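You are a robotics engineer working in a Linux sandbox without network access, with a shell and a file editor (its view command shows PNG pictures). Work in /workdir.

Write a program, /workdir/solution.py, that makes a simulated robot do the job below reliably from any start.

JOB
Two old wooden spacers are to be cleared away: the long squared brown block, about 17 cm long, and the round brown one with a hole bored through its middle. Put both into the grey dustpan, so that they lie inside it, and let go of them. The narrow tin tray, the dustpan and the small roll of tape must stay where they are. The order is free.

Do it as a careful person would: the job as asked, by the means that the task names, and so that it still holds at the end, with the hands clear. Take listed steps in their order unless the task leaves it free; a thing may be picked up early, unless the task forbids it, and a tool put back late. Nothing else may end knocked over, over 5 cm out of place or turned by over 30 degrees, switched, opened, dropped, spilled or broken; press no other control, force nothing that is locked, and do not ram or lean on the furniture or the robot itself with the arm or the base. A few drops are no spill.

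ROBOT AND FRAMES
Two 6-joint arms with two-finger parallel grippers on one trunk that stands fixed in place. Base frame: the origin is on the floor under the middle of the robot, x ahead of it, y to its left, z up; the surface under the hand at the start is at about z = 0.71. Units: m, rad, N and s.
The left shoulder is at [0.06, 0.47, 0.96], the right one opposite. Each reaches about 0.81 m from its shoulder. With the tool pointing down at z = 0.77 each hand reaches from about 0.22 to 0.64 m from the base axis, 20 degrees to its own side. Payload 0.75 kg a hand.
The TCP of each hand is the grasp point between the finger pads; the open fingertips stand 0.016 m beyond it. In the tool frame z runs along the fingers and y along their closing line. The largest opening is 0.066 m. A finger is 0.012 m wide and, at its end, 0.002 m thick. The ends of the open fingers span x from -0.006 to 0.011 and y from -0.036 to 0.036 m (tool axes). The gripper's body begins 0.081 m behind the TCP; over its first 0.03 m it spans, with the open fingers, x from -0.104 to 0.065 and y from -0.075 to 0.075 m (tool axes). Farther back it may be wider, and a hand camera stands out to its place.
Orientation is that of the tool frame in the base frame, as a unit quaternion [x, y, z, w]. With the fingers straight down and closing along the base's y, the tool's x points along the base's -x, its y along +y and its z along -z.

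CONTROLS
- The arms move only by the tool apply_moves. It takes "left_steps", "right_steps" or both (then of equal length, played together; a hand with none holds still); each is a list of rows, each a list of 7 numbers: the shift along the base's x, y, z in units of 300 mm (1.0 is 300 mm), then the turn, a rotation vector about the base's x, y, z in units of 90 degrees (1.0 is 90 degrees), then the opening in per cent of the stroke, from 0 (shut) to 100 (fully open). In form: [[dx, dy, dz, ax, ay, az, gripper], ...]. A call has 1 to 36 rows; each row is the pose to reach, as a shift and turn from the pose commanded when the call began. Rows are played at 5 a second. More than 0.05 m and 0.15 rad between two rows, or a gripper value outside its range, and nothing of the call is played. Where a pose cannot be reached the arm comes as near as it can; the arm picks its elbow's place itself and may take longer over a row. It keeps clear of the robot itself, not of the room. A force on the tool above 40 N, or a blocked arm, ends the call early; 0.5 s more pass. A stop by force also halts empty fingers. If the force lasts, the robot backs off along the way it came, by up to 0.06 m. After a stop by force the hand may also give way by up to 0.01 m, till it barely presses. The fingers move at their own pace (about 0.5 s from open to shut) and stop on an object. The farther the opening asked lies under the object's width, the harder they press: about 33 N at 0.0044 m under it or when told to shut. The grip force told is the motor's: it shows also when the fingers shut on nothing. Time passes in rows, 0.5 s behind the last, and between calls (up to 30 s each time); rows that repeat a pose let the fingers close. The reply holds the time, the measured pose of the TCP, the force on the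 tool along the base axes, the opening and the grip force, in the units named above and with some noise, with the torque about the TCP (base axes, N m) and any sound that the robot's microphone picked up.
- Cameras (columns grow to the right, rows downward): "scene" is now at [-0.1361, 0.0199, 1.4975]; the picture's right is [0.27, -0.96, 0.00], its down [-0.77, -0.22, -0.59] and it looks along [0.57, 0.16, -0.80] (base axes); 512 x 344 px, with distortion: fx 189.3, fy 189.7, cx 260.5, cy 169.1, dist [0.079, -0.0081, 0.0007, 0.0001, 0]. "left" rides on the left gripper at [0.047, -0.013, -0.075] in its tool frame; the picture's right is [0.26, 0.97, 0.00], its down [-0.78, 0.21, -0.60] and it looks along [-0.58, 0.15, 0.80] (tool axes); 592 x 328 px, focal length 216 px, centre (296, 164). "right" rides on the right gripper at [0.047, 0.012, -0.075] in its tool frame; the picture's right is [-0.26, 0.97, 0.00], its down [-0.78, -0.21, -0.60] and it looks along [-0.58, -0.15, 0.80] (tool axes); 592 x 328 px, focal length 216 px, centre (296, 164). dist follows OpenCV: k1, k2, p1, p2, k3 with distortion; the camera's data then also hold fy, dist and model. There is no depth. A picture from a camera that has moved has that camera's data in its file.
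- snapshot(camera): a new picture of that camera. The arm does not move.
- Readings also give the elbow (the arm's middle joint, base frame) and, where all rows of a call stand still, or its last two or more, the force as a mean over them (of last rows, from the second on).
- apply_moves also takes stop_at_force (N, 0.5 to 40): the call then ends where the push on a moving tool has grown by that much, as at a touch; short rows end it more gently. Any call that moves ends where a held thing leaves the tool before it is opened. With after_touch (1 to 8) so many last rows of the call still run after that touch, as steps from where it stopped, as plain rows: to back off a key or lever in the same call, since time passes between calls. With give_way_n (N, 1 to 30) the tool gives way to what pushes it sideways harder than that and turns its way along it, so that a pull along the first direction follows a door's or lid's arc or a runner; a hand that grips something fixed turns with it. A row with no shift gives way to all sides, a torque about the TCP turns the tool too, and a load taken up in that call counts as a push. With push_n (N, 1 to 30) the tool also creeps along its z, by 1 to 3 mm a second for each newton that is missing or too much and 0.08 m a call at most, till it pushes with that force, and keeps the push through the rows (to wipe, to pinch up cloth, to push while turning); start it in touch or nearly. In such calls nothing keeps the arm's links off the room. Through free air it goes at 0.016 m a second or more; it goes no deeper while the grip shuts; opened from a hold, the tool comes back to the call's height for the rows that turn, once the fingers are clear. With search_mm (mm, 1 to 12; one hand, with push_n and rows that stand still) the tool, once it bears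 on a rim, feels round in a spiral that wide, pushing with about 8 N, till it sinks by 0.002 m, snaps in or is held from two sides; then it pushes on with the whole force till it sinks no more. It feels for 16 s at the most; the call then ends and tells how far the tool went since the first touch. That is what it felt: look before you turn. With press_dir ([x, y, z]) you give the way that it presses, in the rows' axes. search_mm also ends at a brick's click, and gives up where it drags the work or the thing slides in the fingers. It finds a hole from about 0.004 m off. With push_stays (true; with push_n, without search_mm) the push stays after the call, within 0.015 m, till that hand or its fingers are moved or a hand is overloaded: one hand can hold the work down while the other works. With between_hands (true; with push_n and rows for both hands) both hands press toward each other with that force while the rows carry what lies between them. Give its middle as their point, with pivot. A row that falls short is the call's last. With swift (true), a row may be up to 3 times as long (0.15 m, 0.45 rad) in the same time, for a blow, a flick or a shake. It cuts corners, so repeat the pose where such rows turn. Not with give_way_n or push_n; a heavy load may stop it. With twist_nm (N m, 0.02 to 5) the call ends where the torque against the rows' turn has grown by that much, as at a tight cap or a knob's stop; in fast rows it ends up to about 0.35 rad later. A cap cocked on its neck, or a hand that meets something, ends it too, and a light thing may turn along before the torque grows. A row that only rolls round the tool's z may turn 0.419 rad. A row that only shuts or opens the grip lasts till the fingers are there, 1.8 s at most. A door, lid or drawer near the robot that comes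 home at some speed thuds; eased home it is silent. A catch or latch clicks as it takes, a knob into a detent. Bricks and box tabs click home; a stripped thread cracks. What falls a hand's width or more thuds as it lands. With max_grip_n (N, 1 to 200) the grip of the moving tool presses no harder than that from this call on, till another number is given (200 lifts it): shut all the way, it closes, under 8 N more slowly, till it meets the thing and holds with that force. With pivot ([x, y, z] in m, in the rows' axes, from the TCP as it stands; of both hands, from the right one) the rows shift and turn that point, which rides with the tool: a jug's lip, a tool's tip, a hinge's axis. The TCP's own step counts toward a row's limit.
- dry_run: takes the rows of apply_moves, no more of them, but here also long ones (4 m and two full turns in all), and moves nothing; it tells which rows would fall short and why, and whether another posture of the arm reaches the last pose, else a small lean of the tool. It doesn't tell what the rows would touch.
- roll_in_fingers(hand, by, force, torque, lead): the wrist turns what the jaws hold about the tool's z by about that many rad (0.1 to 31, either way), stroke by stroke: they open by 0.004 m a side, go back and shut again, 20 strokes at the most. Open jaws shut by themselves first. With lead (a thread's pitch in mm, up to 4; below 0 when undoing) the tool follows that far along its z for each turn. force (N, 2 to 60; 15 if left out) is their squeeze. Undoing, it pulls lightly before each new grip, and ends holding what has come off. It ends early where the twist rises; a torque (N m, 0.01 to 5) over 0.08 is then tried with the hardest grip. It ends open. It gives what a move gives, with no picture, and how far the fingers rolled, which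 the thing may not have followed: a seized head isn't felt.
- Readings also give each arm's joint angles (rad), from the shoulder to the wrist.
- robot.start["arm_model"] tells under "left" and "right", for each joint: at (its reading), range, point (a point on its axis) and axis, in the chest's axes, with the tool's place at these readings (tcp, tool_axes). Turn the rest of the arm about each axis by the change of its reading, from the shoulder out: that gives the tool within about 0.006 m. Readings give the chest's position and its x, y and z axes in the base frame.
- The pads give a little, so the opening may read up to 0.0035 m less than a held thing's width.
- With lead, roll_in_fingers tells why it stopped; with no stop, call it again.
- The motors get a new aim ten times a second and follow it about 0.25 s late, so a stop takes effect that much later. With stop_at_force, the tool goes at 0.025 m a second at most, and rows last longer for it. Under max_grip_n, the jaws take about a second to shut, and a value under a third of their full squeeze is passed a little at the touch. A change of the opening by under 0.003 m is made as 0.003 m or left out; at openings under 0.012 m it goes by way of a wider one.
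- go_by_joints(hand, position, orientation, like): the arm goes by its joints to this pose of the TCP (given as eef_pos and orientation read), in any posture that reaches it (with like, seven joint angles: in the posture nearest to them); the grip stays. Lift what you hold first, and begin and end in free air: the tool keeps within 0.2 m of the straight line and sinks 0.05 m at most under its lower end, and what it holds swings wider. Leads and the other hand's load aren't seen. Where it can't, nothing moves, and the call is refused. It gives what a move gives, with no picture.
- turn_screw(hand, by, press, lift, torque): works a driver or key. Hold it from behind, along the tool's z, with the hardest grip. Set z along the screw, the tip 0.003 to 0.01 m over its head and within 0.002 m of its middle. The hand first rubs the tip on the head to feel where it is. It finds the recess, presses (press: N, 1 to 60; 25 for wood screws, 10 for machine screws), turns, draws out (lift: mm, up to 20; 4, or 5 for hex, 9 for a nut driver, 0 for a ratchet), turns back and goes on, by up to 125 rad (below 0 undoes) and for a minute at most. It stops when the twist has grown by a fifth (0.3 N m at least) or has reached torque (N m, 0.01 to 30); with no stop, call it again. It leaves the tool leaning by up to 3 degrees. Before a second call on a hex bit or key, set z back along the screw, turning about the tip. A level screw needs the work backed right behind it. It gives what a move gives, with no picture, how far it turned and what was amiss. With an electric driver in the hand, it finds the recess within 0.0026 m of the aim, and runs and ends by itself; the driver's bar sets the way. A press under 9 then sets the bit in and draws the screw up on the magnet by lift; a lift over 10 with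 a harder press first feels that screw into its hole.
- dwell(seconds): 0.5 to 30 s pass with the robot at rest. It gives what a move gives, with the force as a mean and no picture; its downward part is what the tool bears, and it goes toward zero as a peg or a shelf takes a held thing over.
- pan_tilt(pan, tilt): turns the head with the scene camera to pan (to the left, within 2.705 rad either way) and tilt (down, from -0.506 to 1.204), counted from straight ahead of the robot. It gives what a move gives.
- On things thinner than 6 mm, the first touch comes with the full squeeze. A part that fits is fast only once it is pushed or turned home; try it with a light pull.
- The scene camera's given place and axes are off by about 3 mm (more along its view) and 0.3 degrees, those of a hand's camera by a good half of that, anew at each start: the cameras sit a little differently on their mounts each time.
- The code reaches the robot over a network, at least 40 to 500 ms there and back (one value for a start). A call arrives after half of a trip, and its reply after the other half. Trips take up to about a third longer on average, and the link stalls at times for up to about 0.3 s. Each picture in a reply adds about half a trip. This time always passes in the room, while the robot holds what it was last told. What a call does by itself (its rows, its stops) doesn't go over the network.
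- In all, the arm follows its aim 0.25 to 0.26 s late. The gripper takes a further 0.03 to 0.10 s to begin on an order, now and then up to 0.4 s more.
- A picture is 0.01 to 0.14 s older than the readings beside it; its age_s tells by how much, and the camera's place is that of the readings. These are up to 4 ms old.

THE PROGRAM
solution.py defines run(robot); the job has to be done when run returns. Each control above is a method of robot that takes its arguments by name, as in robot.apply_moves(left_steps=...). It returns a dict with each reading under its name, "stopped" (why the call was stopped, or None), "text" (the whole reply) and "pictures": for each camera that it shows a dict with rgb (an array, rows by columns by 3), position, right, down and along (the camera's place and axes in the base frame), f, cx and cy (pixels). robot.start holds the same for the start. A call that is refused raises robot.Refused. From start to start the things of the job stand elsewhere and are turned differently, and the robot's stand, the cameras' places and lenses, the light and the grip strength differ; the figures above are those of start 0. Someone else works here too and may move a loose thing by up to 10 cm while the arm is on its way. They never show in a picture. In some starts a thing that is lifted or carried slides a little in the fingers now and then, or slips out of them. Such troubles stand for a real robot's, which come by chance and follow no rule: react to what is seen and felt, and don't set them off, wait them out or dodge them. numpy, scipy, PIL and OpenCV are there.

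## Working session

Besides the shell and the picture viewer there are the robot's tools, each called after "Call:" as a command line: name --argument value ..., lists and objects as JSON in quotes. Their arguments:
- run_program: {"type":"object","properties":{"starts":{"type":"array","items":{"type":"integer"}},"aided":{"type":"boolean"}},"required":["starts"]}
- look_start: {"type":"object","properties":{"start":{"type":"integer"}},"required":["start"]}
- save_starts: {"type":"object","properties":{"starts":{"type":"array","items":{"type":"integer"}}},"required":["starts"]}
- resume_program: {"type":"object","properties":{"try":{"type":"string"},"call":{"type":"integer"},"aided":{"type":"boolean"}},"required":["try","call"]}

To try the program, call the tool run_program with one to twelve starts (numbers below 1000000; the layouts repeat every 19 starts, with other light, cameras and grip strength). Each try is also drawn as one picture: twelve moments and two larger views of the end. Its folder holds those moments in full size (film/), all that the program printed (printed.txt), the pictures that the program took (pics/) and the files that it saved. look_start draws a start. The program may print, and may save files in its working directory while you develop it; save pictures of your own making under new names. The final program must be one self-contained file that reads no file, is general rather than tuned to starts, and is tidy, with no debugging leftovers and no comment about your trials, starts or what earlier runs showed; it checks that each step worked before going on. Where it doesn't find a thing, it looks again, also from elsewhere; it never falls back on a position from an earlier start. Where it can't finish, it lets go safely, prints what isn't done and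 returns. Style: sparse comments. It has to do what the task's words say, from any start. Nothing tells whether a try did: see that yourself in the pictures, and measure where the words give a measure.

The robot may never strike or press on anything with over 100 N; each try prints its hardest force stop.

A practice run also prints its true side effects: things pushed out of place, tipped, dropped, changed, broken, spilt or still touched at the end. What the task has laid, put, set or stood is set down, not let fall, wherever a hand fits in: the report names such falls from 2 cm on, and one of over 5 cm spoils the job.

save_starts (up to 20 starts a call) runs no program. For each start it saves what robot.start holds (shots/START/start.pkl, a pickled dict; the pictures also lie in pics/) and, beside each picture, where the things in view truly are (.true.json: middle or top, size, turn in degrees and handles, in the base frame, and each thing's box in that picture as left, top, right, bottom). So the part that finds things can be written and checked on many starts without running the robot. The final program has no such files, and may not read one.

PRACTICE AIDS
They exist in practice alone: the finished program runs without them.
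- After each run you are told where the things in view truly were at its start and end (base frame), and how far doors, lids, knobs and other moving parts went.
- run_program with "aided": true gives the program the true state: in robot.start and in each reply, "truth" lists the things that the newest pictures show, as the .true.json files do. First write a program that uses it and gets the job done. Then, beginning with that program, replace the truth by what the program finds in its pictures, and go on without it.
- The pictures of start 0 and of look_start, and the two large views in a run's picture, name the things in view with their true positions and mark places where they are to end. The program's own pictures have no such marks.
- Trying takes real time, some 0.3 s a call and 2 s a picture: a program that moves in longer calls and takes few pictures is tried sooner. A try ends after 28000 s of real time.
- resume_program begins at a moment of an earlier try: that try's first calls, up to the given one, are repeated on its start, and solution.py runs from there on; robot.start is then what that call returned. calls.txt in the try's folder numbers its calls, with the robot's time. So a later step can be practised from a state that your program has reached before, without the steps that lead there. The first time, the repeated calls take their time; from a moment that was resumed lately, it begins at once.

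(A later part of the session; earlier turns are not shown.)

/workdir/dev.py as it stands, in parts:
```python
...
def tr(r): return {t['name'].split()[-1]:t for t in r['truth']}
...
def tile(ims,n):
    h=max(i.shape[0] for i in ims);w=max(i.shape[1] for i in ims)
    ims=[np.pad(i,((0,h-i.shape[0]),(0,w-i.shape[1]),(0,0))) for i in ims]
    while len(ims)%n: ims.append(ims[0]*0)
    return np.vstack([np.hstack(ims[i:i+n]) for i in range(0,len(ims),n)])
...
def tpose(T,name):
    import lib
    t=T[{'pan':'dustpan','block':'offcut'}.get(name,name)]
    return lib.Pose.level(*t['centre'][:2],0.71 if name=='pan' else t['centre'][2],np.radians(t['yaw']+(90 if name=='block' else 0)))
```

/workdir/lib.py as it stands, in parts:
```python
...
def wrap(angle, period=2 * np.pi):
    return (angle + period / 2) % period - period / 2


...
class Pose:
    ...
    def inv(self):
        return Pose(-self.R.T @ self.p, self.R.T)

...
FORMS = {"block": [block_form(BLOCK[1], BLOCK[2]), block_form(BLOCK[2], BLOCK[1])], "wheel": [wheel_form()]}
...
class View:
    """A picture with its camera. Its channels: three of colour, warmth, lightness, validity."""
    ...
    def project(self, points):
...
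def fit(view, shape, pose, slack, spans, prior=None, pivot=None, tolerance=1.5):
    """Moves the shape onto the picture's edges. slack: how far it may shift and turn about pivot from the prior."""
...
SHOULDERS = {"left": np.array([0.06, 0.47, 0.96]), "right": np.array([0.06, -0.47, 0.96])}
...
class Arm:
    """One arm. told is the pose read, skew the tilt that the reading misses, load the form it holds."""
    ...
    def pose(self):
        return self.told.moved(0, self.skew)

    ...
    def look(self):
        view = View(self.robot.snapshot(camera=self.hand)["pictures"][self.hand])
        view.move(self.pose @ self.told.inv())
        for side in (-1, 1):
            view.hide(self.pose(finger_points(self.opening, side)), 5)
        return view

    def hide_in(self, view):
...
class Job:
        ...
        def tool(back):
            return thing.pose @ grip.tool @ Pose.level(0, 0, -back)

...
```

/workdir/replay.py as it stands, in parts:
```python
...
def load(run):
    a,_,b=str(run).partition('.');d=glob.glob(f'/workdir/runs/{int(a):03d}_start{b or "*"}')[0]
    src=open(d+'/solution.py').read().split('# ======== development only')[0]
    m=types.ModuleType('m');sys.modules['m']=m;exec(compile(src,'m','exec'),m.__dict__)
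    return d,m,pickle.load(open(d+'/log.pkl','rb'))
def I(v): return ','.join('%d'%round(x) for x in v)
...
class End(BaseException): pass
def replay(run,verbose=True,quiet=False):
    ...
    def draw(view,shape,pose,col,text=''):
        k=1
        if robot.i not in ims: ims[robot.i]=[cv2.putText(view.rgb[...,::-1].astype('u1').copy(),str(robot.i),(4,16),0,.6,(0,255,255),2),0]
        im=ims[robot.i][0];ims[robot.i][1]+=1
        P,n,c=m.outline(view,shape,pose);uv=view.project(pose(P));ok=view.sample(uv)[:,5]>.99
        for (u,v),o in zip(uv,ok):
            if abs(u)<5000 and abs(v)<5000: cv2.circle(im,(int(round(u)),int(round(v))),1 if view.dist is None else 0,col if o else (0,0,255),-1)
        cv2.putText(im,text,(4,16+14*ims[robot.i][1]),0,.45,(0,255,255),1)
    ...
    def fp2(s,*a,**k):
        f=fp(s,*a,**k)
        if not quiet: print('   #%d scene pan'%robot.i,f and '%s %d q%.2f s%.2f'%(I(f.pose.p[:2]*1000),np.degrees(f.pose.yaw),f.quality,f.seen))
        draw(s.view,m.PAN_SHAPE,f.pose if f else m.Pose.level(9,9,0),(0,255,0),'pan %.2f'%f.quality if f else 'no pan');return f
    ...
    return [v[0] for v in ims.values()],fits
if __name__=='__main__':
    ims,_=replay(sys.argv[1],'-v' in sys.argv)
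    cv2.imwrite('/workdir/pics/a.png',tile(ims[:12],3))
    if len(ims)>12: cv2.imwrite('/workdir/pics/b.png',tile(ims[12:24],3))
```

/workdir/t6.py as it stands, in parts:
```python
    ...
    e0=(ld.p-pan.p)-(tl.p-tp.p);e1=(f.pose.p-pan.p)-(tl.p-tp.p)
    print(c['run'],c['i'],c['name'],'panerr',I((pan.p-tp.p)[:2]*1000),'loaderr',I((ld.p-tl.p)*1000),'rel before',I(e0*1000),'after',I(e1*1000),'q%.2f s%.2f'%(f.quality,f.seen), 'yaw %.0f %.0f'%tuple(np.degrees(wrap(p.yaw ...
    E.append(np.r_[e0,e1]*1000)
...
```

```bash
cd /workdir && python3 replay.py 13.3 -v | cut -c1-190 | head -62; cp pics/a.png pics/c.png; python3 replay.py 13.9 -v | cut -c1-220 | head -120
```

```text
#1 l park/travel at 252,520,1007 cmd -93,431,-2 got -91,431,5 F 11,2,3 M -2.1 op 66.1 r 0.318 | 113,-224,-267 y15 t0 
#2 r park/travel at 253,-520,1006 cmd -174,-282,-9 got -172,-283,-2 F 11,-1,4 M -1.9 op 66.1 r 0.317 | 197,128,-267 y-90 t0 
   #4 scene block 454,-399,737 0 q0.95 w0.035
   #4 scene wheel 364,289,742 1 q1.00 w0.043
   #4 scene pan 479,-110 90 q0.95 s1.00
   PLAN block r c=3.4 tilt 0 off [0. 0.] lean 4 reach 0.400>0.519 bend 0.7>0.9 roll 0.2>-0.7 at [0.048 0.074]
#5 r grasp/travel at 446,-401,878 cmd 201,121,-126 got 194,119,-129 F -15,-3,0 M 1.9 op 52.1 r 0.411 | 4,9,-139 y-90 t0 
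#6 r grasp/nudge at 459,-397,843 cmd 7,2,-38 got 12,4,-35 F 4,0,6 M 2.0 op 52.1 r 0.411 | -9,5,-104 y-90 t0 
   #7 sight block q 1.00 seen 0.72 2,10,-1 rot 0,0,-1 rel -3,8,-108
   #7 sight block q 0.99 seen 0.78 20,3,3 rot 0,-1,-1 rel 14,1,-111
#8 r grasp/nudge at 454,-390,809 cmd -4,8,-35 got -4,8,-35 F 4,0,6 M 2.0 op 52.1 r 0.403 | -4,-3,-70 y-90 t0 
#9 r grasp/nudge at 455,-389,787 cmd 1,0,-22 got 1,1,-22 F 4,2,6 M 2.4 op 52.1 r 0.403 | -5,-3,-48 y-90 t0 
   #10 sight block q 1.00 seen 0.74 0,0,0 rot 0,-1,0 rel 0,-1,-51
#11 r advance/nudge at 456,-389,773 cmd -1,-1,-13 got 1,0,-13 F 5,2,5 M 1.8 op 52.1 r 0.400 | -6,-3,-34 y-90 t0 
#12 r advance/nudge at 454,-390,761 cmd -2,0,-13 got -2,0,-12 F 4,0,5 M 2.0 op 52.1 r 0.397 | -4,-3,-22 y-90 t0 
#13 r advance/nudge at 453,-391,748 cmd 0,0,-13 got -1,-2,-13 F 2,-1,5 M 2.2 op 52.1 r 0.396 | -3,-1,-9 y-90 t0 
#14 r grasp/set_jaws at 453,-391,747 cmd 0,0,0 got 0,0,0 F 0,-1,6 M 2.3 op 34.6 r 0.396 | -3,-2,-8 y-90 t0 
#15 r rise/nudge at 449,-392,832 cmd 4,1,103 got -4,-1,85 F 0,0,-11 M -4.4 op 34.6 r 0.401 | -3,-2,-8 y-90 t1 
   #16 sight block q 1.00 seen 0.38 -1,1,-1 rot 0,0,0 rel -3,1,11
#17 r hover/travel at 411,-51,854 cmd -44,344,12 got -38,341,21 F -16,-19,-3 M 0.8 op 34.6 r 0.540 | 3,-9,-10 y-3 t3 
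   #18 sight block q 0.91 seen 0.39 -4,0,0 rot 0,-1,-1 rel -7,1,11
#19 r place/nudge at 407,-48,829 cmd -7,-1,-32 got -4,2,-25 F 4,4,4 M 1.6 op 34.6 r 0.539 | 3,-10,-10 y-4 t2 
   #20 scene pan 478,-110 90 q0.96 s0.40
   #20 aim same
#21 r settle/nudge at 405,-51,827 cmd -2,-2,6 got -3,-2,-2 F 7,6,-1 M -0.9 op 34.6 r 0.538 | 2,-9,-10 y-4 t1 
#22 r advance/nudge at 404,-52,818 cmd -1,-2,-17 got -1,-1,-9 F 4,5,4 M 1.6 op 34.6 r 0.535 | 3,-10,-9 y-4 t1 
#23 r advance/nudge at 403,-51,808 cmd 1,0,-9 got 0,1,-10 F 3,3,4 M 1.9 op 34.6 r 0.534 | 3,-10,-10 y-4 t1 
#24 r advance/nudge at 404,-51,799 cmd 1,0,-9 got 0,0,-9 F 1,1,4 M 1.9 op 34.6 r 0.535 | 3,-10,-10 y-4 t1 
#25 r advance/nudge at 404,-51,792 cmd 1,0,-9 got 1,1,-7 F 2,2,5 M 2.6 op 34.6 r 0.534 | 3,-10,-10 y-4 t1 
#26 r advance/nudge at 404,-69,783 cmd 4,-14,10 got 0,-18,-9 F 15,21,-4 M -2.9 op 34.6 r 0.520 | 3,-9,-10 y-5 t9 
#27 r advance/nudge at 404,-68,780 cmd -2,-4,-20 got 0,0,-3 F 0,3,5 M 2.3 op 34.6 r 0.518 | 2,-9,-10 y-5 t11 
#28 r advance/nudge at 404,-70,775 cmd 0,-1,-6 got -1,-2,-5 F -8,-7,4 M 2.5 op 34.6 r 0.518 | 3,-9,-9 y-4 t16 
#29 r place/lower at 404,-70,773 cmd 0,0,0 got 0,0,-2 F -9,-9,7 M 3.9 op 34.6 r 0.518 | 3,-9,-9 y-4 t17 
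#30 r let_go/set_jaws at 404,-72,769 cmd 0,0,0 got 1,-2,-4 F -11,-14,3 M 1.5 op 52.4 r 0.518 | 2,-7,-5 y-4 t17 
#31 r rise/nudge at 403,-76,812 cmd 1,2,65 got -2,-4,43 F -3,-3,-8 M -3.7 op 52.4 r 0.520 | 3,-3,-48 y-4 t17 
#32 r rise/nudge at 403,-72,820 cmd 0,3,7 got 0,4,8 F 2,3,-6 M -3.3 op 52.4 r 0.520 | 3,-7,-56 y-4 t17 
#33 r rise/nudge at 404,-71,859 cmd 0,0,40 got 1,2,39 F -3,-3,-8 M -4.0 op 52.4 r 0.528 | 2,-8,-95 y-4 t17 
#34 r let_go/set_jaws at 404,-70,860 cmd 0,0,0 got 0,0,1 F -1,-1,-8 M -4.0 op 52.4 r 0.528 | 2,-9,-96 y-4 t17 
#35 r park/travel at 252,-513,1021 cmd -154,-450,140 got -152,-442,160 F 2,2,-10 M -2.2 op 52.4 r 0.324 | 154,434,-257 y-4 t17 
   #37 scene block 428,-89,737 98 q0.86 w0.035
   #37 scene wheel 364,289,742 1 q1.00 w0.043
   #37 scene pan 479,-110 90 q0.95 s0.85
   PLAN block r c=3.6 tilt 10 off [0.009 0.   ] lean 0 reach 0.515>0.514 bend 0.9>0.8 roll -1.1>-0.7 at [0.048 0.074]
#38 r grasp/travel at 430,-108,878 cmd 178,411,-143 got 179,405,-143 F -15,-15,-2 M 1.5 op 52.4 r 0.511 | -24,29,-114 y-4 t17 
#39 r grasp/nudge at 428,-94,839 cmd -2,12,-40 got -3,13,-40 F -7,-7,4 M 2.6 op 52.4 r 0.511 | -22,15,-75 y-4 t17 
   #40 sight block q 0.33 seen 0.78 -11,17,3 rot 2,1,-5 rel -12,22,-98
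   #40 sight block q 0.28 seen 0.64 -13,32,4 rot 3,1,-3 rel -13,37,-105
#41 r let_go/set_jaws at 428,-94,838 cmd 0,0,0 got 0,0,0 F -6,-6,3 M 2.1 op 52.4 r 0.512 | -22,15,-74 y-4 t17 
#42 r rise/nudge at 427,-94,854 cmd 2,2,38 got -1,-1,15 F -3,-3,-9 M -4.1 op 52.4 r 0.515 | -21,16,-90 y-4 t17 
#43 r rise/nudge at 428,-94,863 cmd 1,1,6 got 2,1,9 F 6,5,-4 M -2.8 op 52.4 r 0.516 | -22,14,-99 y-4 t17 
the block is not where it was seen
#44 r park/travel at 256,-514,1020 cmd -178,-426,137 got -173,-420,157 F 3,0,-6 M -1.9 op 52.4 r 0.326 | 151,435,-256 y-4 t17 
   #46 scene block 428,-89,737 98 q0.83 w0.035
   #46 scene wheel 364,289,742 1 q1.00 w0.043
   #46 scene pan 479,-110 90 q0.96 s0.84
   PLAN block r c=3.6 tilt 10 off [0.009 0.   ] lean 0 reach 0.514>0.514 bend 0.9>0.8 roll -1.1>-0.7 at [0.048 0.074]
#47 r grasp/travel at 428,-108,877 cmd 174,412,-143 got 173,406,-143 F -16,-14,-1 M 2.0 op 52.4 r 0.510 | -22,29,-113 y-4 t17 
#48 r grasp/nudge at 428,-95,840 cmd 0,12,-38 got 0,13,-37 F -6,-6,3 M 2.4 op 52.4 r 0.511 | -22,16,-76 y-4 t17 
   #49 sight block q 0.31 seen 0.79 -11,18,3 rot 2,1,-5 rel -12,24,-100
   #49 sight block q 0.28 seen 0.64 -13,32,5 rot 2,1,-3 rel -14,38,-105
#50 r let_go/set_jaws at 428,-95,839 cmd 0,0,0 got 0,0,0 F -6,-6,4 M 2.7 op 52.4 r 0.511 | -22,16,-75 y-4 t17 
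#51 r rise/nudge at 428,-96,856 cmd 2,2,39 got -1,-1,16 F -2,-3,-8 M -3.9 op 52.4 r 0.513 | -22,17,-92 y-4 t17 
#1 l park/travel at 250,520,1006 cmd -83,399,-45 got -82,398,-39 F 8,1,5 M -1.0 op 65.9 r 0.316 | 90,-240,-266 y-179 t0 
#2 r park/travel at 250,-520,1005 cmd -77,-385,-53 got -77,-386,-47 F 8,-2,5 M -1.1 op 65.9 r 0.316 | 200,201,-266 y-90 t0 
   #4 scene block 445,-322,737 -2 q0.75 w0.035
   #4 scene wheel 337,273,742 2 q0.99 w0.043
   #4 scene pan 488,-17 52 q0.96 s1.00
   PLAN block r c=9.6 tilt -30 off [0.002 0.   ] lean 8 reach 0.509>0.562 bend 1.4>0.5 roll 0.3>2.5 at [ 0.048 -0.074]
#5 r grasp/travel at 509,-327,858 cmd 262,196,-145 got 259,194,-147 F -26,-7,0 M 2.2 op 52.1 r 0.570 | -59,8,-119 y-90 t0 
#6 r grasp/nudge at 492,-323,823 cmd -13,4,-17 got -17,4,-35 F 28,6,-6 M -4.2 op 52.1 r 0.553 | -42,4,-84 y-90 t0 
   #7 sight block q 1.00 seen 0.67 4,10,-4 rot 0,0,-1 rel -43,12,-90
   #7 sight block q 0.80 seen 0.57 6,17,5 rot 1,1,-1 rel -41,19,-88
#8 r grasp/nudge at 480,-314,798 cmd -12,9,-27 got -12,9,-25 F 25,7,-6 M -3.7 op 52.1 r 0.540 | -30,-5,-59 y-90 t0 
#9 r grasp/nudge at 467,-314,776 cmd -12,1,-23 got -13,0,-22 F 21,5,-6 M -3.1 op 52.1 r 0.528 | -17,-5,-37 y-90 t0 
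   #10 sight block q 1.00 seen 0.76 1,-2,0 rot 0,0,0 rel -18,0,-43
#11 r settle/nudge at 467,-314,774 cmd 1,-2,-4 got -1,0,-1 F 12,4,-5 M -2.5 op 52.1 r 0.527 | -17,-5,-35 y-90 t0 
#12 r advance/nudge at 464,-315,767 cmd -6,-2,-16 got -2,-1,-7 F 10,3,-1 M -0.1 op 52.1 r 0.523 | -14,-4,-28 y-90 t0 
#13 r advance/nudge at 461,-316,760 cmd -7,0,-14 got -3,0,-7 F 6,1,4 M 2.5 op 52.1 r 0.519 | -11,-4,-21 y-90 t0 
#14 r advance/nudge at 456,-315,751 cmd -5,1,-9 got -5,0,-9 F 1,0,6 M 3.1 op 52.1 r 0.517 | -6,-4,-12 y-90 t0 
#15 r advance/nudge at 454,-316,747 cmd -5,1,-8 got -2,-1,-4 F 11,0,8 M 4.7 op 51.5 r 0.515 | -4,-3,-8 y-90 t0 
#16 r grasp/set_jaws at 453,-315,746 cmd 0,0,0 got -1,1,-1 F -2,-3,8 M 4.1 op 34.6 r 0.515 | -3,-3,-7 y-90 t0 
#17 r rise/nudge at 448,-313,832 cmd 5,1,111 got -5,2,86 F 5,1,-10 M -5.3 op 34.6 r 0.513 | -3,-3,-7 y-90 t1 
#18 r rise/nudge at 452,-314,838 cmd 5,-2,6 got 4,-1,6 F -2,0,-11 M -5.6 op 34.6 r 0.516 | -3,-2,-7 y-90 t0 
   #19 sight block q 1.00 seen 0.24 0,0,-1 rot 0,0,0 rel -3,1,13
#20 r hover/travel at 590,-16,861 cmd 132,300,14 got 138,298,24 F -28,-24,-1 M 1.9 op 34.4 r 0.593 | 3,4,-22 y145 t7 
   #21 sight block q 1.00 seen 0.37 -4,0,10 rot 0,2,0 rel -7,1,22
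#22 r place/nudge at 586,-16,848 cmd -6,3,0 got -4,0,-14 F -21,-18,0 M 1.2 op 34.4 r 0.588 | 3,4,-23 y145 t7 stopped in row 4 (right hand): the force on the tool passed its limit 
   #23 scene pan 487,-17 51 q0.94 s0.80
   #23 aim same
#24 r settle/nudge at 581,-17,835 cmd -3,2,19 got -5,0,-13 F 29,26,-7 M -5.7 op 34.4 r 0.580 | 2,6,-22 y145 t7 
#25 r advance/nudge at 580,-18,818 cmd -2,-1,-29 got -1,-1,-17 F 20,16,-5 M -3.2 op 34.4 r 0.575 | 2,6,-23 y144 t8 
#26 r advance/nudge at 579,-16,811 cmd -1,0,-25 got -1,1,-7 F -25,-20,3 M 1.9 op 34.4 r 0.574 | 2,7,-22 y145 t8 
#27 r advance/nudge at 581,-17,807 cmd 3,1,-3 got 2,0,-4 F -24,-19,3 M 1.9 op 34.4 r 0.575 | 2,6,-22 y145 t8 
#28 r advance/nudge at 571,-28,785 cmd -7,-10,6 got -10,-12,-22 F 26,22,-10 M -5.3 op 34.4 r 0.561 | 2,7,-27 y145 t7 
#29 r place/lower at 576,-25,786 cmd 0,0,0 got 5,3,1 F -5,-4,4 M 2.0 op 34.4 r 0.560 | 2,8,-26 y145 t9 
#30 r let_go/set_jaws at 576,-25,786 cmd 0,0,0 got 0,0,0 F -8,-4,4 M 2.3 op 52.4 r 0.560 | 4,10,-46 y149 t2 
#31 r rise/nudge at 555,-51,829 cmd -19,-23,65 got -21,-26,42 F 21,16,-6 M -4.0 op 52.4 r 0.528 | 25,36,-89 y149 t2 
#32 r rise/nudge at 554,-52,855 cmd 0,0,31 got -1,-1,26 F -2,-1,-9 M -4.7 op 52.4 r 0.530 | 25,36,-115 y149 t2 
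#33 r let_go/set_jaws at 555,-51,856 cmd 0,0,0 got 0,0,1 F -1,0,-8 M -4.4 op 52.4 r 0.531 | 25,36,-116 y149 t2 
#34 r park/travel at 257,-516,1033 cmd -305,-469,144 got -298,-464,177 F 8,-1,-1 M -2.4 op 52.4 r 0.350 | 323,501,-293 y149 t2 
   #36 scene block 585,-17,737 56 q0.68 w0.035
   #36 scene wheel 337,273,742 3 q0.99 w0.043
   #36 scene pan 486,-19 51 q0.93 s0.59
   PLAN block r c=17.9 tilt 30 off [-0.002  0.   ] lean 8 reach 0.598>0.558 bend 0.8>0.5 roll -0.4>-0.6 at [ 0.048 -0.074]
#37 r grasp/travel at 545,-77,856 cmd 292,443,-173 got 288,439,-177 F -19,-13,1 M 2.3 op 52.4 r 0.534 | 35,62,-116 y149 t2 
#38 r grasp/nudge at 559,-56,827 cmd 14,21,-30 got 14,21,-29 F -21,-16,1 M 1.8 op 52.4 r 0.554 | 21,41,-87 y149 t2 
   #39 sight block q 1.00 seen 0.71 3,13,4 rot 2,-1,-2 rel 29,51,-86
   #39 sight block q 0.85 seen 0.79 20,33,-22 rot 1,0,-2 rel 46,72,-119
#40 r grasp/nudge at 568,-35,799 cmd 10,22,-26 got 9,20,-28 F -21,-15,5 M 3.1 op 52.4 r 0.567 | 12,20,-59 y149 t2 
#41 r grasp/nudge at 576,-24,783 cmd 7,11,-17 got 8,12,-15 F -25,-20,4 M 2.3 op 52.4 r 0.578 | 4,8,-43 y149 t2 
   #42 sight block q 1.00 seen 0.66 0,0,2 rot 1,0,0 rel 11,16,-43
#43 r advance/nudge at 579,-19,771 cmd 3,4,-11 got 3,4,-12 F -25,-20,6 M 2.8 op 52.4 r 0.583 | 1,4,-31 y149 t2 
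#44 r advance/nudge at 583,-14,761 cmd 3,5,-10 got 4,5,-10 F -22,-18,5 M 2.2 op 52.4 r 0.589 | -3,-1,-21 y149 t2 
#45 r advance/nudge at 584,-11,758 cmd 3,5,-10 got 1,3,-3 F -16,-14,6 M 2.9 op 52.4 r 0.591 | -4,-4,-17 y149 t2 
#46 r advance/nudge at 584,-10,758 cmd 3,2,-7 got 0,2,0 F -3,-2,6 M 3.7 op 52.4 r 0.592 | -4,-5,-18 y149 t2 
#47 r advance/nudge at 585,-10,758 cmd 2,1,-7 got 1,0,0 F -1,-1,6 M 3.5 op 52.4 r 0.592 | -5,-5,-18 y149 t2 
#48 r advance/nudge at 584,-11,754 cmd 2,1,-7 got -1,-1,-3 F 7,5,5 M 3.3 op 52.4 r 0.591 | -4,-4,-14 y149 t2 
#49 r advance/nudge at 582,-12,750 cmd 2,2,-4 got -1,-1,-5 F 8,6,4 M 2.5 op 52.4 r 0.590 | -3,-3,-10 y149 t2 
#50 r grasp/set_jaws at 582,-12,752 cmd 0,0,0 got 0,0,3 F 14,10,-2 M -0.3 op 34.8 r 0.591 | -3,-2,-8 y149 t1 stopped in row 2 (right hand): the force on the tool passed its limit 
#51 r rise/nudge at 581,-13,762 cmd 2,1,98 got -1,-1,9 F -16,-12,4 M 1.6 op 34.8 r 0.590 | -4,-2,-9 y149 t1 stopped in row 5 (right hand): the force on the tool passed its limit 
#52 r rise/nudge at 581,-14,773 cmd 4,3,96 got 0,-1,11 F -28,-23,3 M 1.2 op 34.8 r 0.589 | -3,-1,-9 y149 t1 stopped in row 5 (right hand): the force on the tool passed its limit 
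#53 r rise/nudge at 579,-14,778 cmd 3,3,83 got -2,-1,5 F -27,-21,3 M 1.1 op 34.8 r 0.587 | -3,-2,-9 y149 t1 stopped in row 4 (right hand): the force on the tool passed its limit 
   #54 sight block q 1.00 seen 0.29 -4,0,-2 rot 0,-1,0 rel -3,0,12
#55 r rise/nudge at 578,-15,782 cmd 2,2,75 got -2,-1,4 F -26,-20,2 M 1.0 op 34.8 r 0.584 | -4,-2,-9 y150 t2 stopped in row 5 (right hand): the force on the tool passed its limit 
#56 r rise/nudge at 576,-17,782 cmd 4,3,70 got -1,-2,0 F -26,-20,3 M 1.6 op 34.8 r 0.581 | -3,-1,-9 y150 t2 stopped in row 5 (right hand): the force on the tool passed its limit 
#57 r rise/nudge at 576,-17,787 cmd 6,5,72 got -1,0,4 F -26,-20,2 M 0.8 op 34.8 r 0.579 | -4,-1,-9 y150 t2 stopped in row 5 (right hand): the force on the tool passed its limit 
#58 r hover/travel at 568,-25,760 cmd 2,-3,61 got -8,-8,-26 F -16,-11,2 M 0.7 op 34.6 r 0.565 | -5,0,-9 y147 t3 stopped in row 3 (right hand): the force on the tool passed its limit 
#59 r rise/nudge at 570,-24,778 cmd 3,2,42 got 3,1,18 F 24,19,-10 M -5.1 op 34.6 r 0.561 | -4,1,-9 y147 t5 
#60 r rise/nudge at 568,-26,787 cmd -3,-1,8 got -2,-2,9 F 24,19,-12 M -6.3 op 34.6 r 0.557 | -4,1,-9 y147 t5 
#61 r hover/travel at 580,-20,842 cmd 10,6,60 got 12,6,54 F 1,0,-11 M -6.3 op 34.6 r 0.560 | -4,1,-9 y139 t9 
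   #62 sight block q 0.97 seen 0.29 -2,0,-1 rot 0,1,0 rel -4,0,11
#63 r place/nudge at 578,-20,830 cmd -7,-4,-53 got -2,0,-12 F 4,1,4 M 2.3 op 34.6 r 0.555 | -2,1,-7 y143 t16 
   #64 scene pan 480,-24 49 q0.95 s0.78
   #64 aim same
#65 r settle/nudge at 575,-21,824 cmd 0,0,0 got -2,-1,-6 F -19,-19,2 M 1.3 op 34.6 r 0.556 | -1,0,-6 y143 t16 
#66 r settle/nudge at 577,-19,824 cmd 3,1,0 got 1,2,0 F -21,-20,2 M 1.6 op 34.6 r 0.557 | -2,1,-7 y143 t16 
#67 r settle/nudge at 577,-19,824 cmd 1,-1,0 got 1,0,-1 F -22,-19,3 M 2.0 op 34.6 r 0.558 | -2,1,-7 y143 t16 
#68 r advance/nudge at 578,-20,816 cmd 1,-1,-10 got 1,-1,-8 F -16,-16,4 M 2.2 op 34.6 r 0.558 | -2,0,-7 y142 t16 
#69 r advance/nudge at 579,-21,803 cmd 0,0,-11 got 1,-1,-12 F -18,-18,5 M 2.6 op 34.4 r 0.559 | -1,0,-10 y142 t18 
#70 r advance/nudge at 580,-19,798 cmd -1,1,-10 got 1,2,-5 F -2,-2,3 M 1.6 op 34.4 r 0.558 | -1,0,-10 y142 t19 
#71 r advance/nudge at 577,-19,783 cmd -2,-1,-14 got -3,-1,-15 F -7,-7,3 M 1.2 op 34.4 r 0.557 | 0,-2,-16 y142 t20 
#72 r advance/nudge at 565,-32,768 cmd -10,-14,-15 got -12,-12,-15 F -3,-1,2 M 1.2 op 34.4 r 0.557 | -1,-3,-15 y144 t17 
#73 r settle/nudge at 566,-35,766 cmd 2,-2,0 got 1,-3,-3 F -17,-14,3 M 1.0 op 34.4 r 0.558 | -1,-3,-16 y144 t16 
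#74 r place/lower at 567,-35,759 cmd 0,0,0 got 1,0,-7 F -13,-11,8 M 3.7 op 34.4 r 0.559 | -1,-3,-15 y144 t16 
#75 r place/lower at 568,-35,759 cmd 0,0,0 got 0,0,0 F -8,-7,8 M 4.4 op 34.4 r 0.559 | -1,-3,-15 y144 t16 
#76 r let_go/set_jaws at 568,-36,755 cmd 0,0,0 got 0,-1,-4 F -18,-17,6 M 2.3 op 52.4 r 0.560 | 3,-5,-15 y145 t2 
#77 r rise/nudge at 542,-53,802 cmd -26,-14,71 got -26,-18,46 F 19,18,-8 M -4.2 op 52.4 r 0.528 | 27,13,-62 y144 t2 
#78 r rise/nudge at 541,-53,855 cmd 0,0,58 got -1,0,53 F -1,-1,-9 M -4.7 op 52.4 r 0.532 | 28,13,-115 y144 t2 
#79 r let_go/set_jaws at 541,-53,856 cmd 0,0,0 got 0,1,1 F 1,1,-8 M -4.5 op 52.4 r 0.532 | 28,13,-116 y144 t2 
#80 r park/travel at 255,-514,1030 cmd -291,-467,144 got -286,-461,174 F 3,1,-8 M -2.4 op 52.4 r 0.332 | 314,474,-290 y144 t2 
   #82 scene block 579,-41,737 58 q0.66 w0.035
   #82 scene wheel 337,273,742 3 q0.99 w0.043
   #82 scene pan 475,-29 47 q0.92 s0.60
   PLAN wheel l c=1.6 tilt 12 off [0.003 0.04 ] lean 4 reach 0.376>0.537 bend 0.7>0.9 roll 1.8>-0.9 at [0.051 0.036]
#83 l grasp/travel at 379,279,886 cmd 133,-243,-117 got 129,-240,-120 F -14,7,-3 M 0.9 op 65.9 r 0.392 | -39,1,-146 y-179 t0 
#84 l grasp/nudge at 385,268,855 cmd 1,-10,-36 got 6,-11,-31 F 5,-1,6 M 1.8 op 65.9 r 0.390 | -45,12,-115 y-179 t0 
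   #85 sight wheel q 0.93 seen 0.62 -1,9,1 rot 0,1,0 rel -48,13,-112
#86 l grasp/nudge at 377,271,820 cmd -7,4,-34 got -8,2,-35 F 5,-3,6 M 1.9 op 65.9 r 0.379 | -37,9,-80 y-179 t0 
#87 l grasp/nudge at 376,270,798 cmd -1,-2,-20 got -1,-1,-21 F 2,0,6 M 2.1 op 65.9 r 0.376 | -36,10,-58 y-179 t0 
   #88 sight wheel q 0.91 seen 0.53 2,0,0 rot 0,1,0 rel -36,12,-56
#89 l settle/nudge at 374,270,796 cmd 2,-2,0 got -2,0,-3 F -14,7,2 M 1.2 op 65.9 r 0.377 | -34,10,-56 y-179 t0 
#90 l settle/nudge at 379,267,796 cmd 4,-2,0 got 5,-3,0 F -12,7,3 M 1.4 op 65.9 r 0.382 | -39,13,-55 y-179 t0 
#91 l advance/nudge at 381,263,788 cmd -2,-1,-11 got 2,-4,-8 F 4,-2,6 M 2.2 op 65.9 r 0.381 | -41,17,-48 y-179 t0 
#92 l advance/nudge at 376,264,774 cmd -5,0,-13 got -5,0,-13 F 4,-1,5 M 2.0 op 65.9 r 0.379 | -36,17,-34 y-179 t0 
#93 l advance/nudge at 373,262,761 cmd -1,-2,-13 got -3,-2,-14 F -2,2,4 M 1.5 op 65.9 r 0.378 | -33,18,-21 y-179 t0 
#94 l grasp/set_jaws at 373,262,761 cmd 0,0,0 got 0,0,0 F -2,2,6 M 2.3 op 44.3 r 0.378 | -33,20,-21 y-179 t0 
#95 l rise/nudge at 368,263,841 cmd 3,-2,100 got -5,2,80 F -3,2,-16 M -5.6 op 43.9 r 0.384 | -35,18,-20 y-179 t4 
#96 l rise/nudge at 373,261,848 cmd 5,-2,8 got 6,-2,7 F 0,-1,-14 M -5.3 op 43.9 r 0.388 | -34,18,-22 y-178 t4 
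   #97 sight wheel q 1.00 seen 0.23 -1,1,0 rot 0,-4,0 rel 6,-39,18
#98 l hover/travel at 485,74,859 cmd 106,-188,5 got 112,-187,10 F -23,25,-5 M 0.2 op 43.9 r 0.572 | 0,-44,-20 y-54 t3 
   #99 sight wheel q 0.92 seen 0.24 0,0,0 rot 0,0,0 rel 6,-39,18
#100 l place/nudge at 477,74,820 cmd -4,-3,-14 got -8,-1,-39 F 21,-23,-9 M -6.8 op 43.9 r 0.540 | 1,-47,-15 y-54 t8 
   #101 scene pan 474,-30 47 q0.90 s0.34
   #101 aim -3,-11,0
#102 l settle/nudge at 481,84,822 cmd 5,11,0 got 4,10,1 F 20,-22,-10 M -6.7 op 43.9 r 0.532 | 2,-48,-14 y-54 t9 
#103 l advance/nudge at 482,86,816 cmd -4,6,-34 got 0,2,-5 F 0,-2,1 M 0.6 op 43.9 r 0.529 | 1,-48,-13 y-54 t10 
#104 l advance/nudge at 482,88,798 cmd 0,0,-15 got 0,2,-18 F -13,12,-1 M 0.2 op 43.7 r 0.528 | 3,-48,-15 y-53 t12 
#105 l advance/nudge at 484,86,786 cmd 0,-2,-14 got 2,-1,-12 F 1,2,3 M 1.4 op 43.5 r 0.528 | 4,-47,-15 y-53 t13 
#106 l place/lower at 486,84,770 cmd 0,0,0 got 2,-2,-16 F -1,2,8 M 4.1 op 43.5 r 0.528 | 4,-48,-14 y-53 t13 
#107 l place/lower at 486,84,770 cmd 0,0,0 got 0,0,0 F -1,2,7 M 3.5 op 43.5 r 0.527 | 3,-48,-14 y-53 t13 
#108 l let_go/set_jaws at 485,84,769 cmd 0,0,0 got 0,0,0 F -7,6,-1 M -0.6 op 65.5 r 0.528 | 5,-48,-25 y-53 t0 
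#109 l rise/nudge at 472,90,805 cmd -11,3,59 got -13,5,36 F 18,-16,-7 M -4.8 op 65.5 r 0.519 | 15,-52,-61 y-53 t0 
```

View /workdir/pics/c.png

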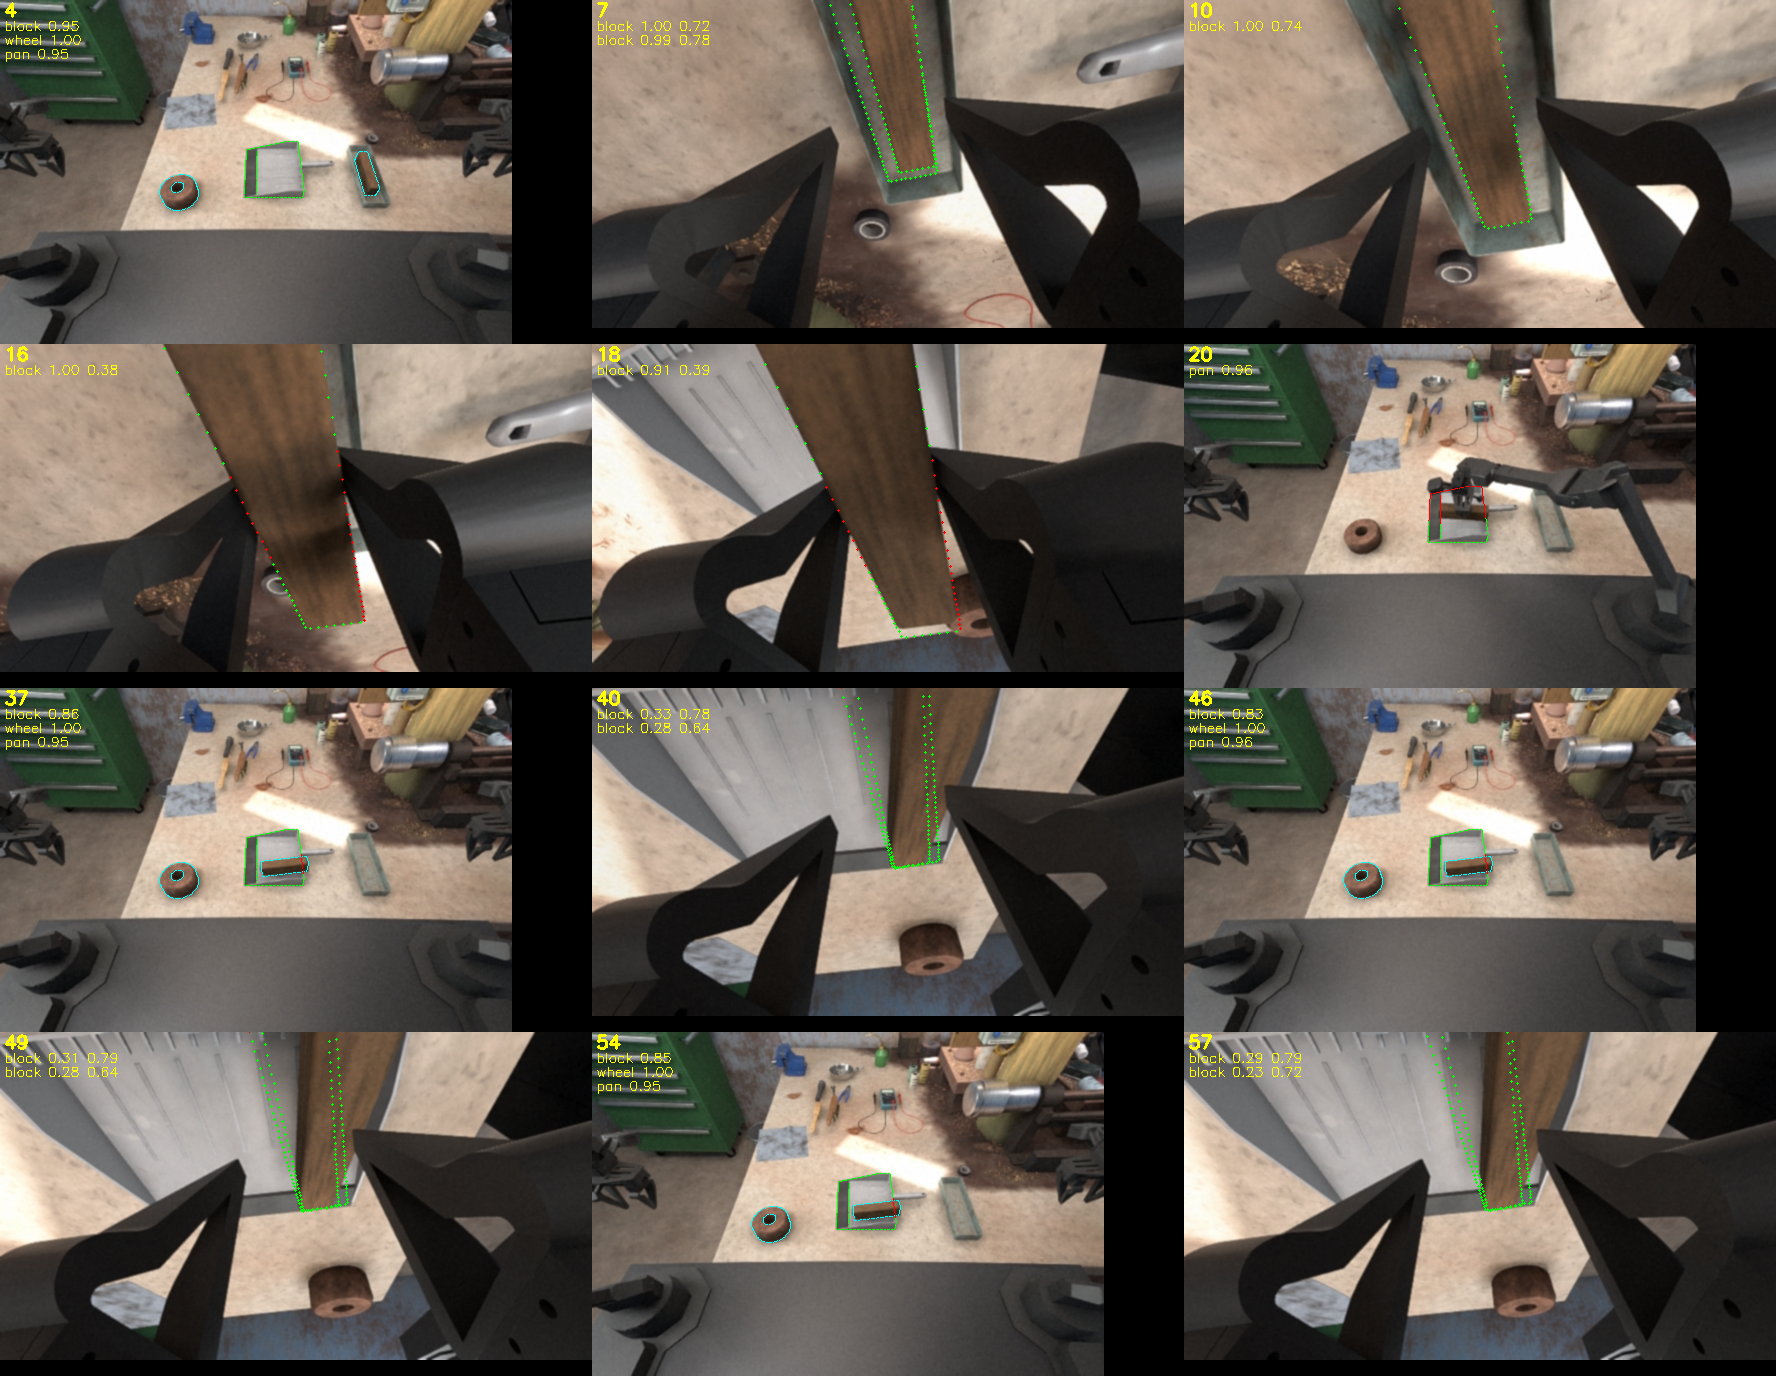

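```bash
cd /workdir && cat > t11.py <<'E'
"""aim checks against the truth; caches the cases"""
from replay import *
import io,contextlib,multiprocessing as mp
def one(run):
    import replay as rp
    d,m,(start,log)=load(run);C=[]
    ld=rp.load;rp.load=lambda r:(d,m,(start,log))
    ca=m.Job.check_aim
    def ca2(s,arm,grip):
        i=s.robot.i;T={}
        for n,k,r in log[:i+1]:
            if isinstance(r,dict) and 'truth' in r: T.update(tr(r))
        l=arm.pose@grip.tool.inv()
        C.append(dict(run=run,i=i+1,pic=log[i][2]['pictures']['scene'],T=T,name=arm.load.name,hand=arm.hand,tool=(arm.pose.p,arm.pose.R),load=(l.p,l.R),pan=(s.pan.pose.p,s.pan.pose.R),opening=arm.opening,elbow=arm.elbow,things={k:(t.pose.p,t.pose.R) for k,t in s.things.items()}))
        return ca(s,arm,grip)
    m.Job.check_aim=ca2
    with contextlib.redirect_stdout(io.StringIO()): rp.replay(run,False,True)
    rp.load=ld
    return C
if __name__=='__main__':
    runs=[g.split('/')[-1].replace('_start','.') for a in sys.argv[2:] for g in sorted(glob.glob('runs/%03d_start*'%int(a)))]
    with mp.Pool(4) as p: C=sum(p.map(one,runs),[])
    pickle.dump(C,open(sys.argv[1],'wb'));print(len(C))
E
cat > slips.py <<'E'
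from replay import *
for a in sys.argv[1:]:
  for g in sorted(glob.glob('runs/%03d_start*'%int(a))):
    start,log=pickle.load(open(g+'/log.pkl','rb'));src=None
    for i,(n,k,r) in enumerate(log,1):
        if n!='apply_moves' or not isinstance(r,dict): continue
        h='left' if 'left_steps' in k else 'right';p=np.array(r[h+'_eef_pos'])
        if k[h+'_steps'][-1][6]>0: src=None
        elif src is None:
            src=p;T=tr(r);nm=min([x for x in('offcut','wheel') if x in T],key=lambda x:np.linalg.norm(T[x]['centre']-p)) if T.keys()&{'offcut','wheel'} else None;c0=nm and np.array(T[nm]['centre'])
        if r['stopped'] and 'left the tool' in r['stopped']:
            t=next((tr(x[2])[nm] for x in log[i+2:] if isinstance(x[2],dict) and nm in tr(x[2])),None)
            print(g[5:],i,nm,r['stopped'][:18],'tool moved',I((p-src)*1000),'landed',t and (I((t['centre']-c0)*1000),t['yaw'],t['tilt']))
E
nproc; python3 slips.py 10 12 13; time python3 t11.py h3.pkl 12 13
```

```text
2
010_start0 16 offcut stopped in row 9 ( tool moved -2,-1,74 landed ('-8,3,0', -94.0, 0)
010_start0 35 offcut stopped in row 7 ( tool moved -5,-1,60 landed ('-6,-3,0', -94.0, 0)
010_start0 93 offcut stopped in row 9 ( tool moved -3,-3,73 landed ('-2,-5,0', -100.0, 0)
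010_start1 76 wheel stopped in row 9 ( tool moved -4,-2,63 landed ('-6,-1,0', 92.0, 0)
010_start2 17 offcut stopped in row 9 ( tool moved -4,-1,73 landed ('-10,-23,0', -89.0, 0)
010_start9 18 offcut stopped in row 9 ( tool moved -8,-2,70 landed ('-10,-3,0', -89.0, 0)
012_start1 48 wheel stopped in row 11  tool moved -2,2,96 landed ('-18,2,0', 114.0, 0)
013_start11 17 offcut stopped in row 8 ( tool moved 1,-1,61 landed ('1,-2,0', -89.0, 0)
013_start11 36 offcut stopped in row 10  tool moved -2,2,72 landed ('-2,-5,0', -87.0, 0)
013_start12 17 offcut stopped in row 10  tool moved -1,0,72 landed ('1,-4,0', -90.0, 0)
013_start17 51 wheel stopped in row 12  tool moved -1,0,91 landed ('62,6,0', 125.0, 0)
013_start9 126 wheel stopped in row 7 ( tool moved -1,1,51 landed ('-1,4,0', -51.0, 0)
39
real	3m16.306s
user	6m3.916s
sys	0m0.862s
```

```bash
cd /workdir && python3 replay.py 13.9 | cut -c1-220 | tail -22; cat > t12.py <<'E'
from replay import *
from lib import *
C=sum((pickle.load(open(f,'rb')) for f in sys.argv[1:]),[]);out=[];E=[]
for c in C:
    v=View(c['pic']);tool=Pose(*c['tool']);ld=Pose(*c['load']);pan=Pose(*c['pan']);form=FORMS[c['name']][0]
    tp=tpose(c['T'],'pan');tl=tpose(c['T'],c['name'])
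    arm=Arm.__new__(Arm);arm.told=tool;arm.skew=np.zeros(3);arm.shoulder=SHOULDERS[c['hand']];arm.elbow=c['elbow'];arm.opening=c['opening']
    arm.hide_in(v)
    f=fit(v,form.shape,ld,(0.01,0.01,0.003,0.03,0.03,0.04 if c['name']=='block' else 1e-4),(4,3,2,2),tolerance=1.0)
    e0=((ld.p-pan.p)-(tl.p-tp.p))@tp.R;e1=((f.pose.p-pan.p)-(tl.p-tp.p))@tp.R
    print(c['run'],c['i'],c['name'],'panerr',I((pan.p-tp.p)[:2]*1000),'loaderr',I((ld.p-tl.p)*1000),'rel before',I(e0*1000),'after',I(e1*1000),'q%.2f s%.2f'%(f.quality,f.seen), 'yaw %.0f %.0f'%tuple(np.degrees(wrap(p.yaw-tl.yaw-pan.yaw+tp.yaw,np.pi)) for p in(ld,f.pose)) if c['name']=='block' else '')
    E.append(np.r_[e0,e1,c['name']=='block']*1000)
    im=draw(v,form.shape,f.pose,None,4);cc=(v.project(ld.p)*4).astype(int);out.append((c['name'],cv2.putText(im[cc[1]-130:cc[1]+130,cc[0]-150:cc[0]+150].copy(),c['run'],(3,15),0,.5,(0,255,255))))
E=np.array(E)
for k in(1000,0): print(np.mean(E[E[:,6]==k],0),np.std(E[E[:,6]==k],0))
cv2.imwrite('pics/a.png',tile([o for n,o in out if n=='block'][:24],6))
cv2.imwrite('pics/b.png',tile([o for n,o in out if n=='wheel'][:24],6))
E
python3 t12.py h3.pkl
```

```text
   #64 aim same
   #82 scene block 579,-41,737 58 q0.66 w0.035
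   #82 scene wheel 337,273,742 3 q0.99 w0.043
   #82 scene pan 475,-29 47 q0.92 s0.60
   PLAN wheel l c=1.6 tilt 12 off [0.003 0.04 ] lean 4 reach 0.376>0.537 bend 0.7>0.9 roll 1.8>-0.9 at [0.051 0.036]
   #85 sight wheel q 0.93 seen 0.62 -1,9,1 rot 0,1,0 rel -48,13,-112
   #88 sight wheel q 0.91 seen 0.53 2,0,0 rot 0,1,0 rel -36,12,-56
   #97 sight wheel q 1.00 seen 0.23 -1,1,0 rot 0,-4,0 rel 6,-39,18
   #99 sight wheel q 0.92 seen 0.24 0,0,0 rot 0,0,0 rel 6,-39,18
   #101 scene pan 474,-30 47 q0.90 s0.34
   #101 aim -3,-11,0
   #115 scene block 578,-41,737 58 q0.56 w0.035
   #115 scene wheel 485,32,742 0 q0.79 w0.043
   #115 scene pan 474,-30 47 q0.90 s0.41
   PLAN wheel l c=1.6 tilt 18 off [0.004 0.04 ] lean 4 reach 0.540>0.529 bend 0.8>0.7 roll -0.8>-0.8 at [0.051 0.03 ]
   #118 sight wheel q 0.88 seen 0.69 4,15,0 rot 1,1,0 rel 23,-27,-106
   #121 sight wheel q 0.92 seen 0.50 0,-1,0 rot 0,0,0 rel 0,-41,-56
the wheel has slipped out
   #132 scene block 574,-40,737 54 q0.53 w0.035
   #132 scene wheel 485,39,742 0 q0.88 w0.043
   #132 scene pan 473,-30 47 q0.88 s0.38
Both lie in the dustpan.
012.0 21 block panerr 0,-1 loaderr 2,2,-2 rel before -2,-3,-2 after -6,1,-2 q1.00 s0.29 yaw 0 0
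012.0 89 wheel panerr 0,1 loaderr -2,-1,1 rel before 2,2,1 after 2,2,1 q1.00 s0.15 
012.1 22 block panerr -3,-2 loaderr 4,0,-4 rel before -7,-1,-4 after -8,3,-4 q1.00 s0.35 yaw -0 -0
012.1 84 wheel panerr -2,-3 loaderr 2,-1,-2 rel before -5,-1,-2 after -2,-1,-2 q1.00 s0.12 
012.14 20 block panerr -8,0 loaderr 2,2,-9 rel before -3,10,-9 after 2,12,-9 q0.95 s0.38 yaw 4 3
012.14 58 wheel panerr -8,0 loaderr -3,-11,3 rel before 11,5,3 after 1,-1,3 q0.97 s0.23 
012.2 23 block panerr 4,5 loaderr -2,-2,0 rel before 2,8,0 after -1,3,1 q1.00 s0.37 yaw -1 -1
012.2 57 wheel panerr 4,5 loaderr 1,-4,0 rel before -1,9,0 after -3,3,0 q1.00 s0.11 
012.7 25 block panerr 7,-1 loaderr -2,-1,-3 rel before -9,0,-3 after -9,0,-3 q0.00 s0.00 yaw 0 0
012.7 60 block panerr 6,-1 loaderr 10,1,-1 rel before 4,1,-1 after 3,-3,-1 q1.00 s0.22 yaw -1 -0
012.7 104 wheel panerr 7,0 loaderr -1,-3,8 rel before -8,-2,8 after -10,-1,8 q1.00 s0.45 
012.8 21 block panerr -1,2 loaderr -3,1,-8 rel before -1,2,-8 after -1,0,-8 q0.00 s0.01 yaw 3 3
012.8 32 block panerr -1,2 loaderr -2,1,-8 rel before -1,1,-8 after 0,-4,-7 q0.80 s0.05 yaw 3 3
012.8 64 wheel panerr -1,1 loaderr 1,3,-3 rel before 2,-1,-3 after 0,-3,-3 q0.98 s0.45 
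013.10 20 block panerr 5,-1 loaderr 1,-4,0 rel before -2,4,0 after 8,-1,0 q0.82 s0.27 yaw 2 2
013.10 55 wheel panerr 4,-2 loaderr 1,-2,-1 rel before 0,3,-1 after 1,-1,-1 q1.00 s0.30 
013.11 60 block panerr 3,1 loaderr -1,-1,-1 rel before -2,3,-1 after 0,-1,-1 q0.90 s0.29 yaw -4 -3
013.11 124 wheel panerr 3,1 loaderr 2,-2,5 rel before -3,0,5 after 0,5,4 q0.98 s0.60 
013.12 42 block panerr 10,-1 loaderr 1,0,-3 rel before 9,1,-3 after -1,2,-2 q1.00 s0.40 yaw -1 -1
013.12 76 wheel panerr 10,0 loaderr -1,-2,5 rel before 10,4,5 after 5,2,5 q1.00 s0.08 
013.13 22 block panerr -4,0 loaderr 2,2,-4 rel before -6,4,-4 after -4,10,-3 q0.77 s0.25 yaw -4 -3
013.13 100 wheel panerr -3,-1 loaderr 3,0,-1 rel before -4,4,-1 after 0,1,-1 q0.94 s0.38 
013.15 20 block panerr -6,-3 loaderr -2,0,-1 rel before 3,-3,-1 after 3,-4,-1 q0.89 s0.36 yaw -2 -2
013.15 31 block panerr -6,-3 loaderr -2,-1,-1 rel before 3,-3,-1 after 0,-3,-1 q0.92 s0.35 yaw -2 -1
013.15 100 wheel panerr -6,-3 loaderr 0,-1,2 rel before 3,-5,2 after 1,-1,1 q1.00 s0.47 
013.16 21 block panerr -3,4 loaderr -2,10,6 rel before 6,2,6 after -2,-2,6 q1.00 s0.06 yaw 0 -0
013.16 51 wheel panerr -4,4 loaderr -1,-1,1 rel before -3,-5,1 after 1,0,0 q1.00 s0.48 
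013.17 23 block panerr 1,-6 loaderr -4,5,-1 rel before 12,-3,-1 after -1,-2,-1 q1.00 s0.35 yaw -1 -1
013.17 75 wheel panerr 0,-7 loaderr -3,-6,0 rel before 3,2,0 after 1,-2,0 q1.00 s0.49 
013.3 20 block panerr 0,-7 loaderr -2,17,0 rel before 24,2,0 after 9,-1,0 q0.36 s0.14 yaw -1 -1
013.4 23 block panerr -1,-2 loaderr -2,3,-3 rel before -6,1,-3 after 3,9,-3 q1.00 s0.27 yaw 5 4
013.4 66 wheel panerr 0,-3 loaderr -9,-6,5 rel before 1,-9,5 after -4,-4,6 q0.96 s0.34 
013.5 21 block panerr -4,-2 loaderr 2,1,0 rel before 7,2,0 after 6,0,0 q1.00 s0.34 yaw -1 -1
013.5 56 wheel panerr -4,-1 loaderr 1,6,0 rel before 7,6,0 after 0,-1,0 q0.69 s0.49 
013.6 23 block panerr -8,4 loaderr 6,8,-3 rel before -14,-5,-3 after -10,-3,-4 q1.00 s0.25 yaw 1 1
013.6 57 wheel panerr -8,5 loaderr 2,-3,-8 rel before -10,6,-8 after -7,0,-8 q1.00 s0.18 
013.9 23 block panerr -4,-6 loaderr 3,0,0 rel before 9,-1,0 after 5,-3,0 q1.00 s0.15 yaw -3 -3
013.9 64 block panerr 2,-2 loaderr 10,6,2 rel before 11,-1,2 after 10,-2,2 q0.00 s0.01 yaw -2 -2
013.9 101 wheel panerr -4,-6 loaderr 2,6,0 rel before 13,4,0 after 3,-2,0 q0.76 s0.42 
[   1.7    0.9   -1.9    0.3    0.5   -1.8 1000. ] [8.2 3.6 3.3 5.4 4.4 3.2 0. ]
[ 1.1  1.3  0.9 -0.5 -0.2  0.7  0. ] [6.3 4.6 3.7 3.5 2.  3.7 0. ]
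```

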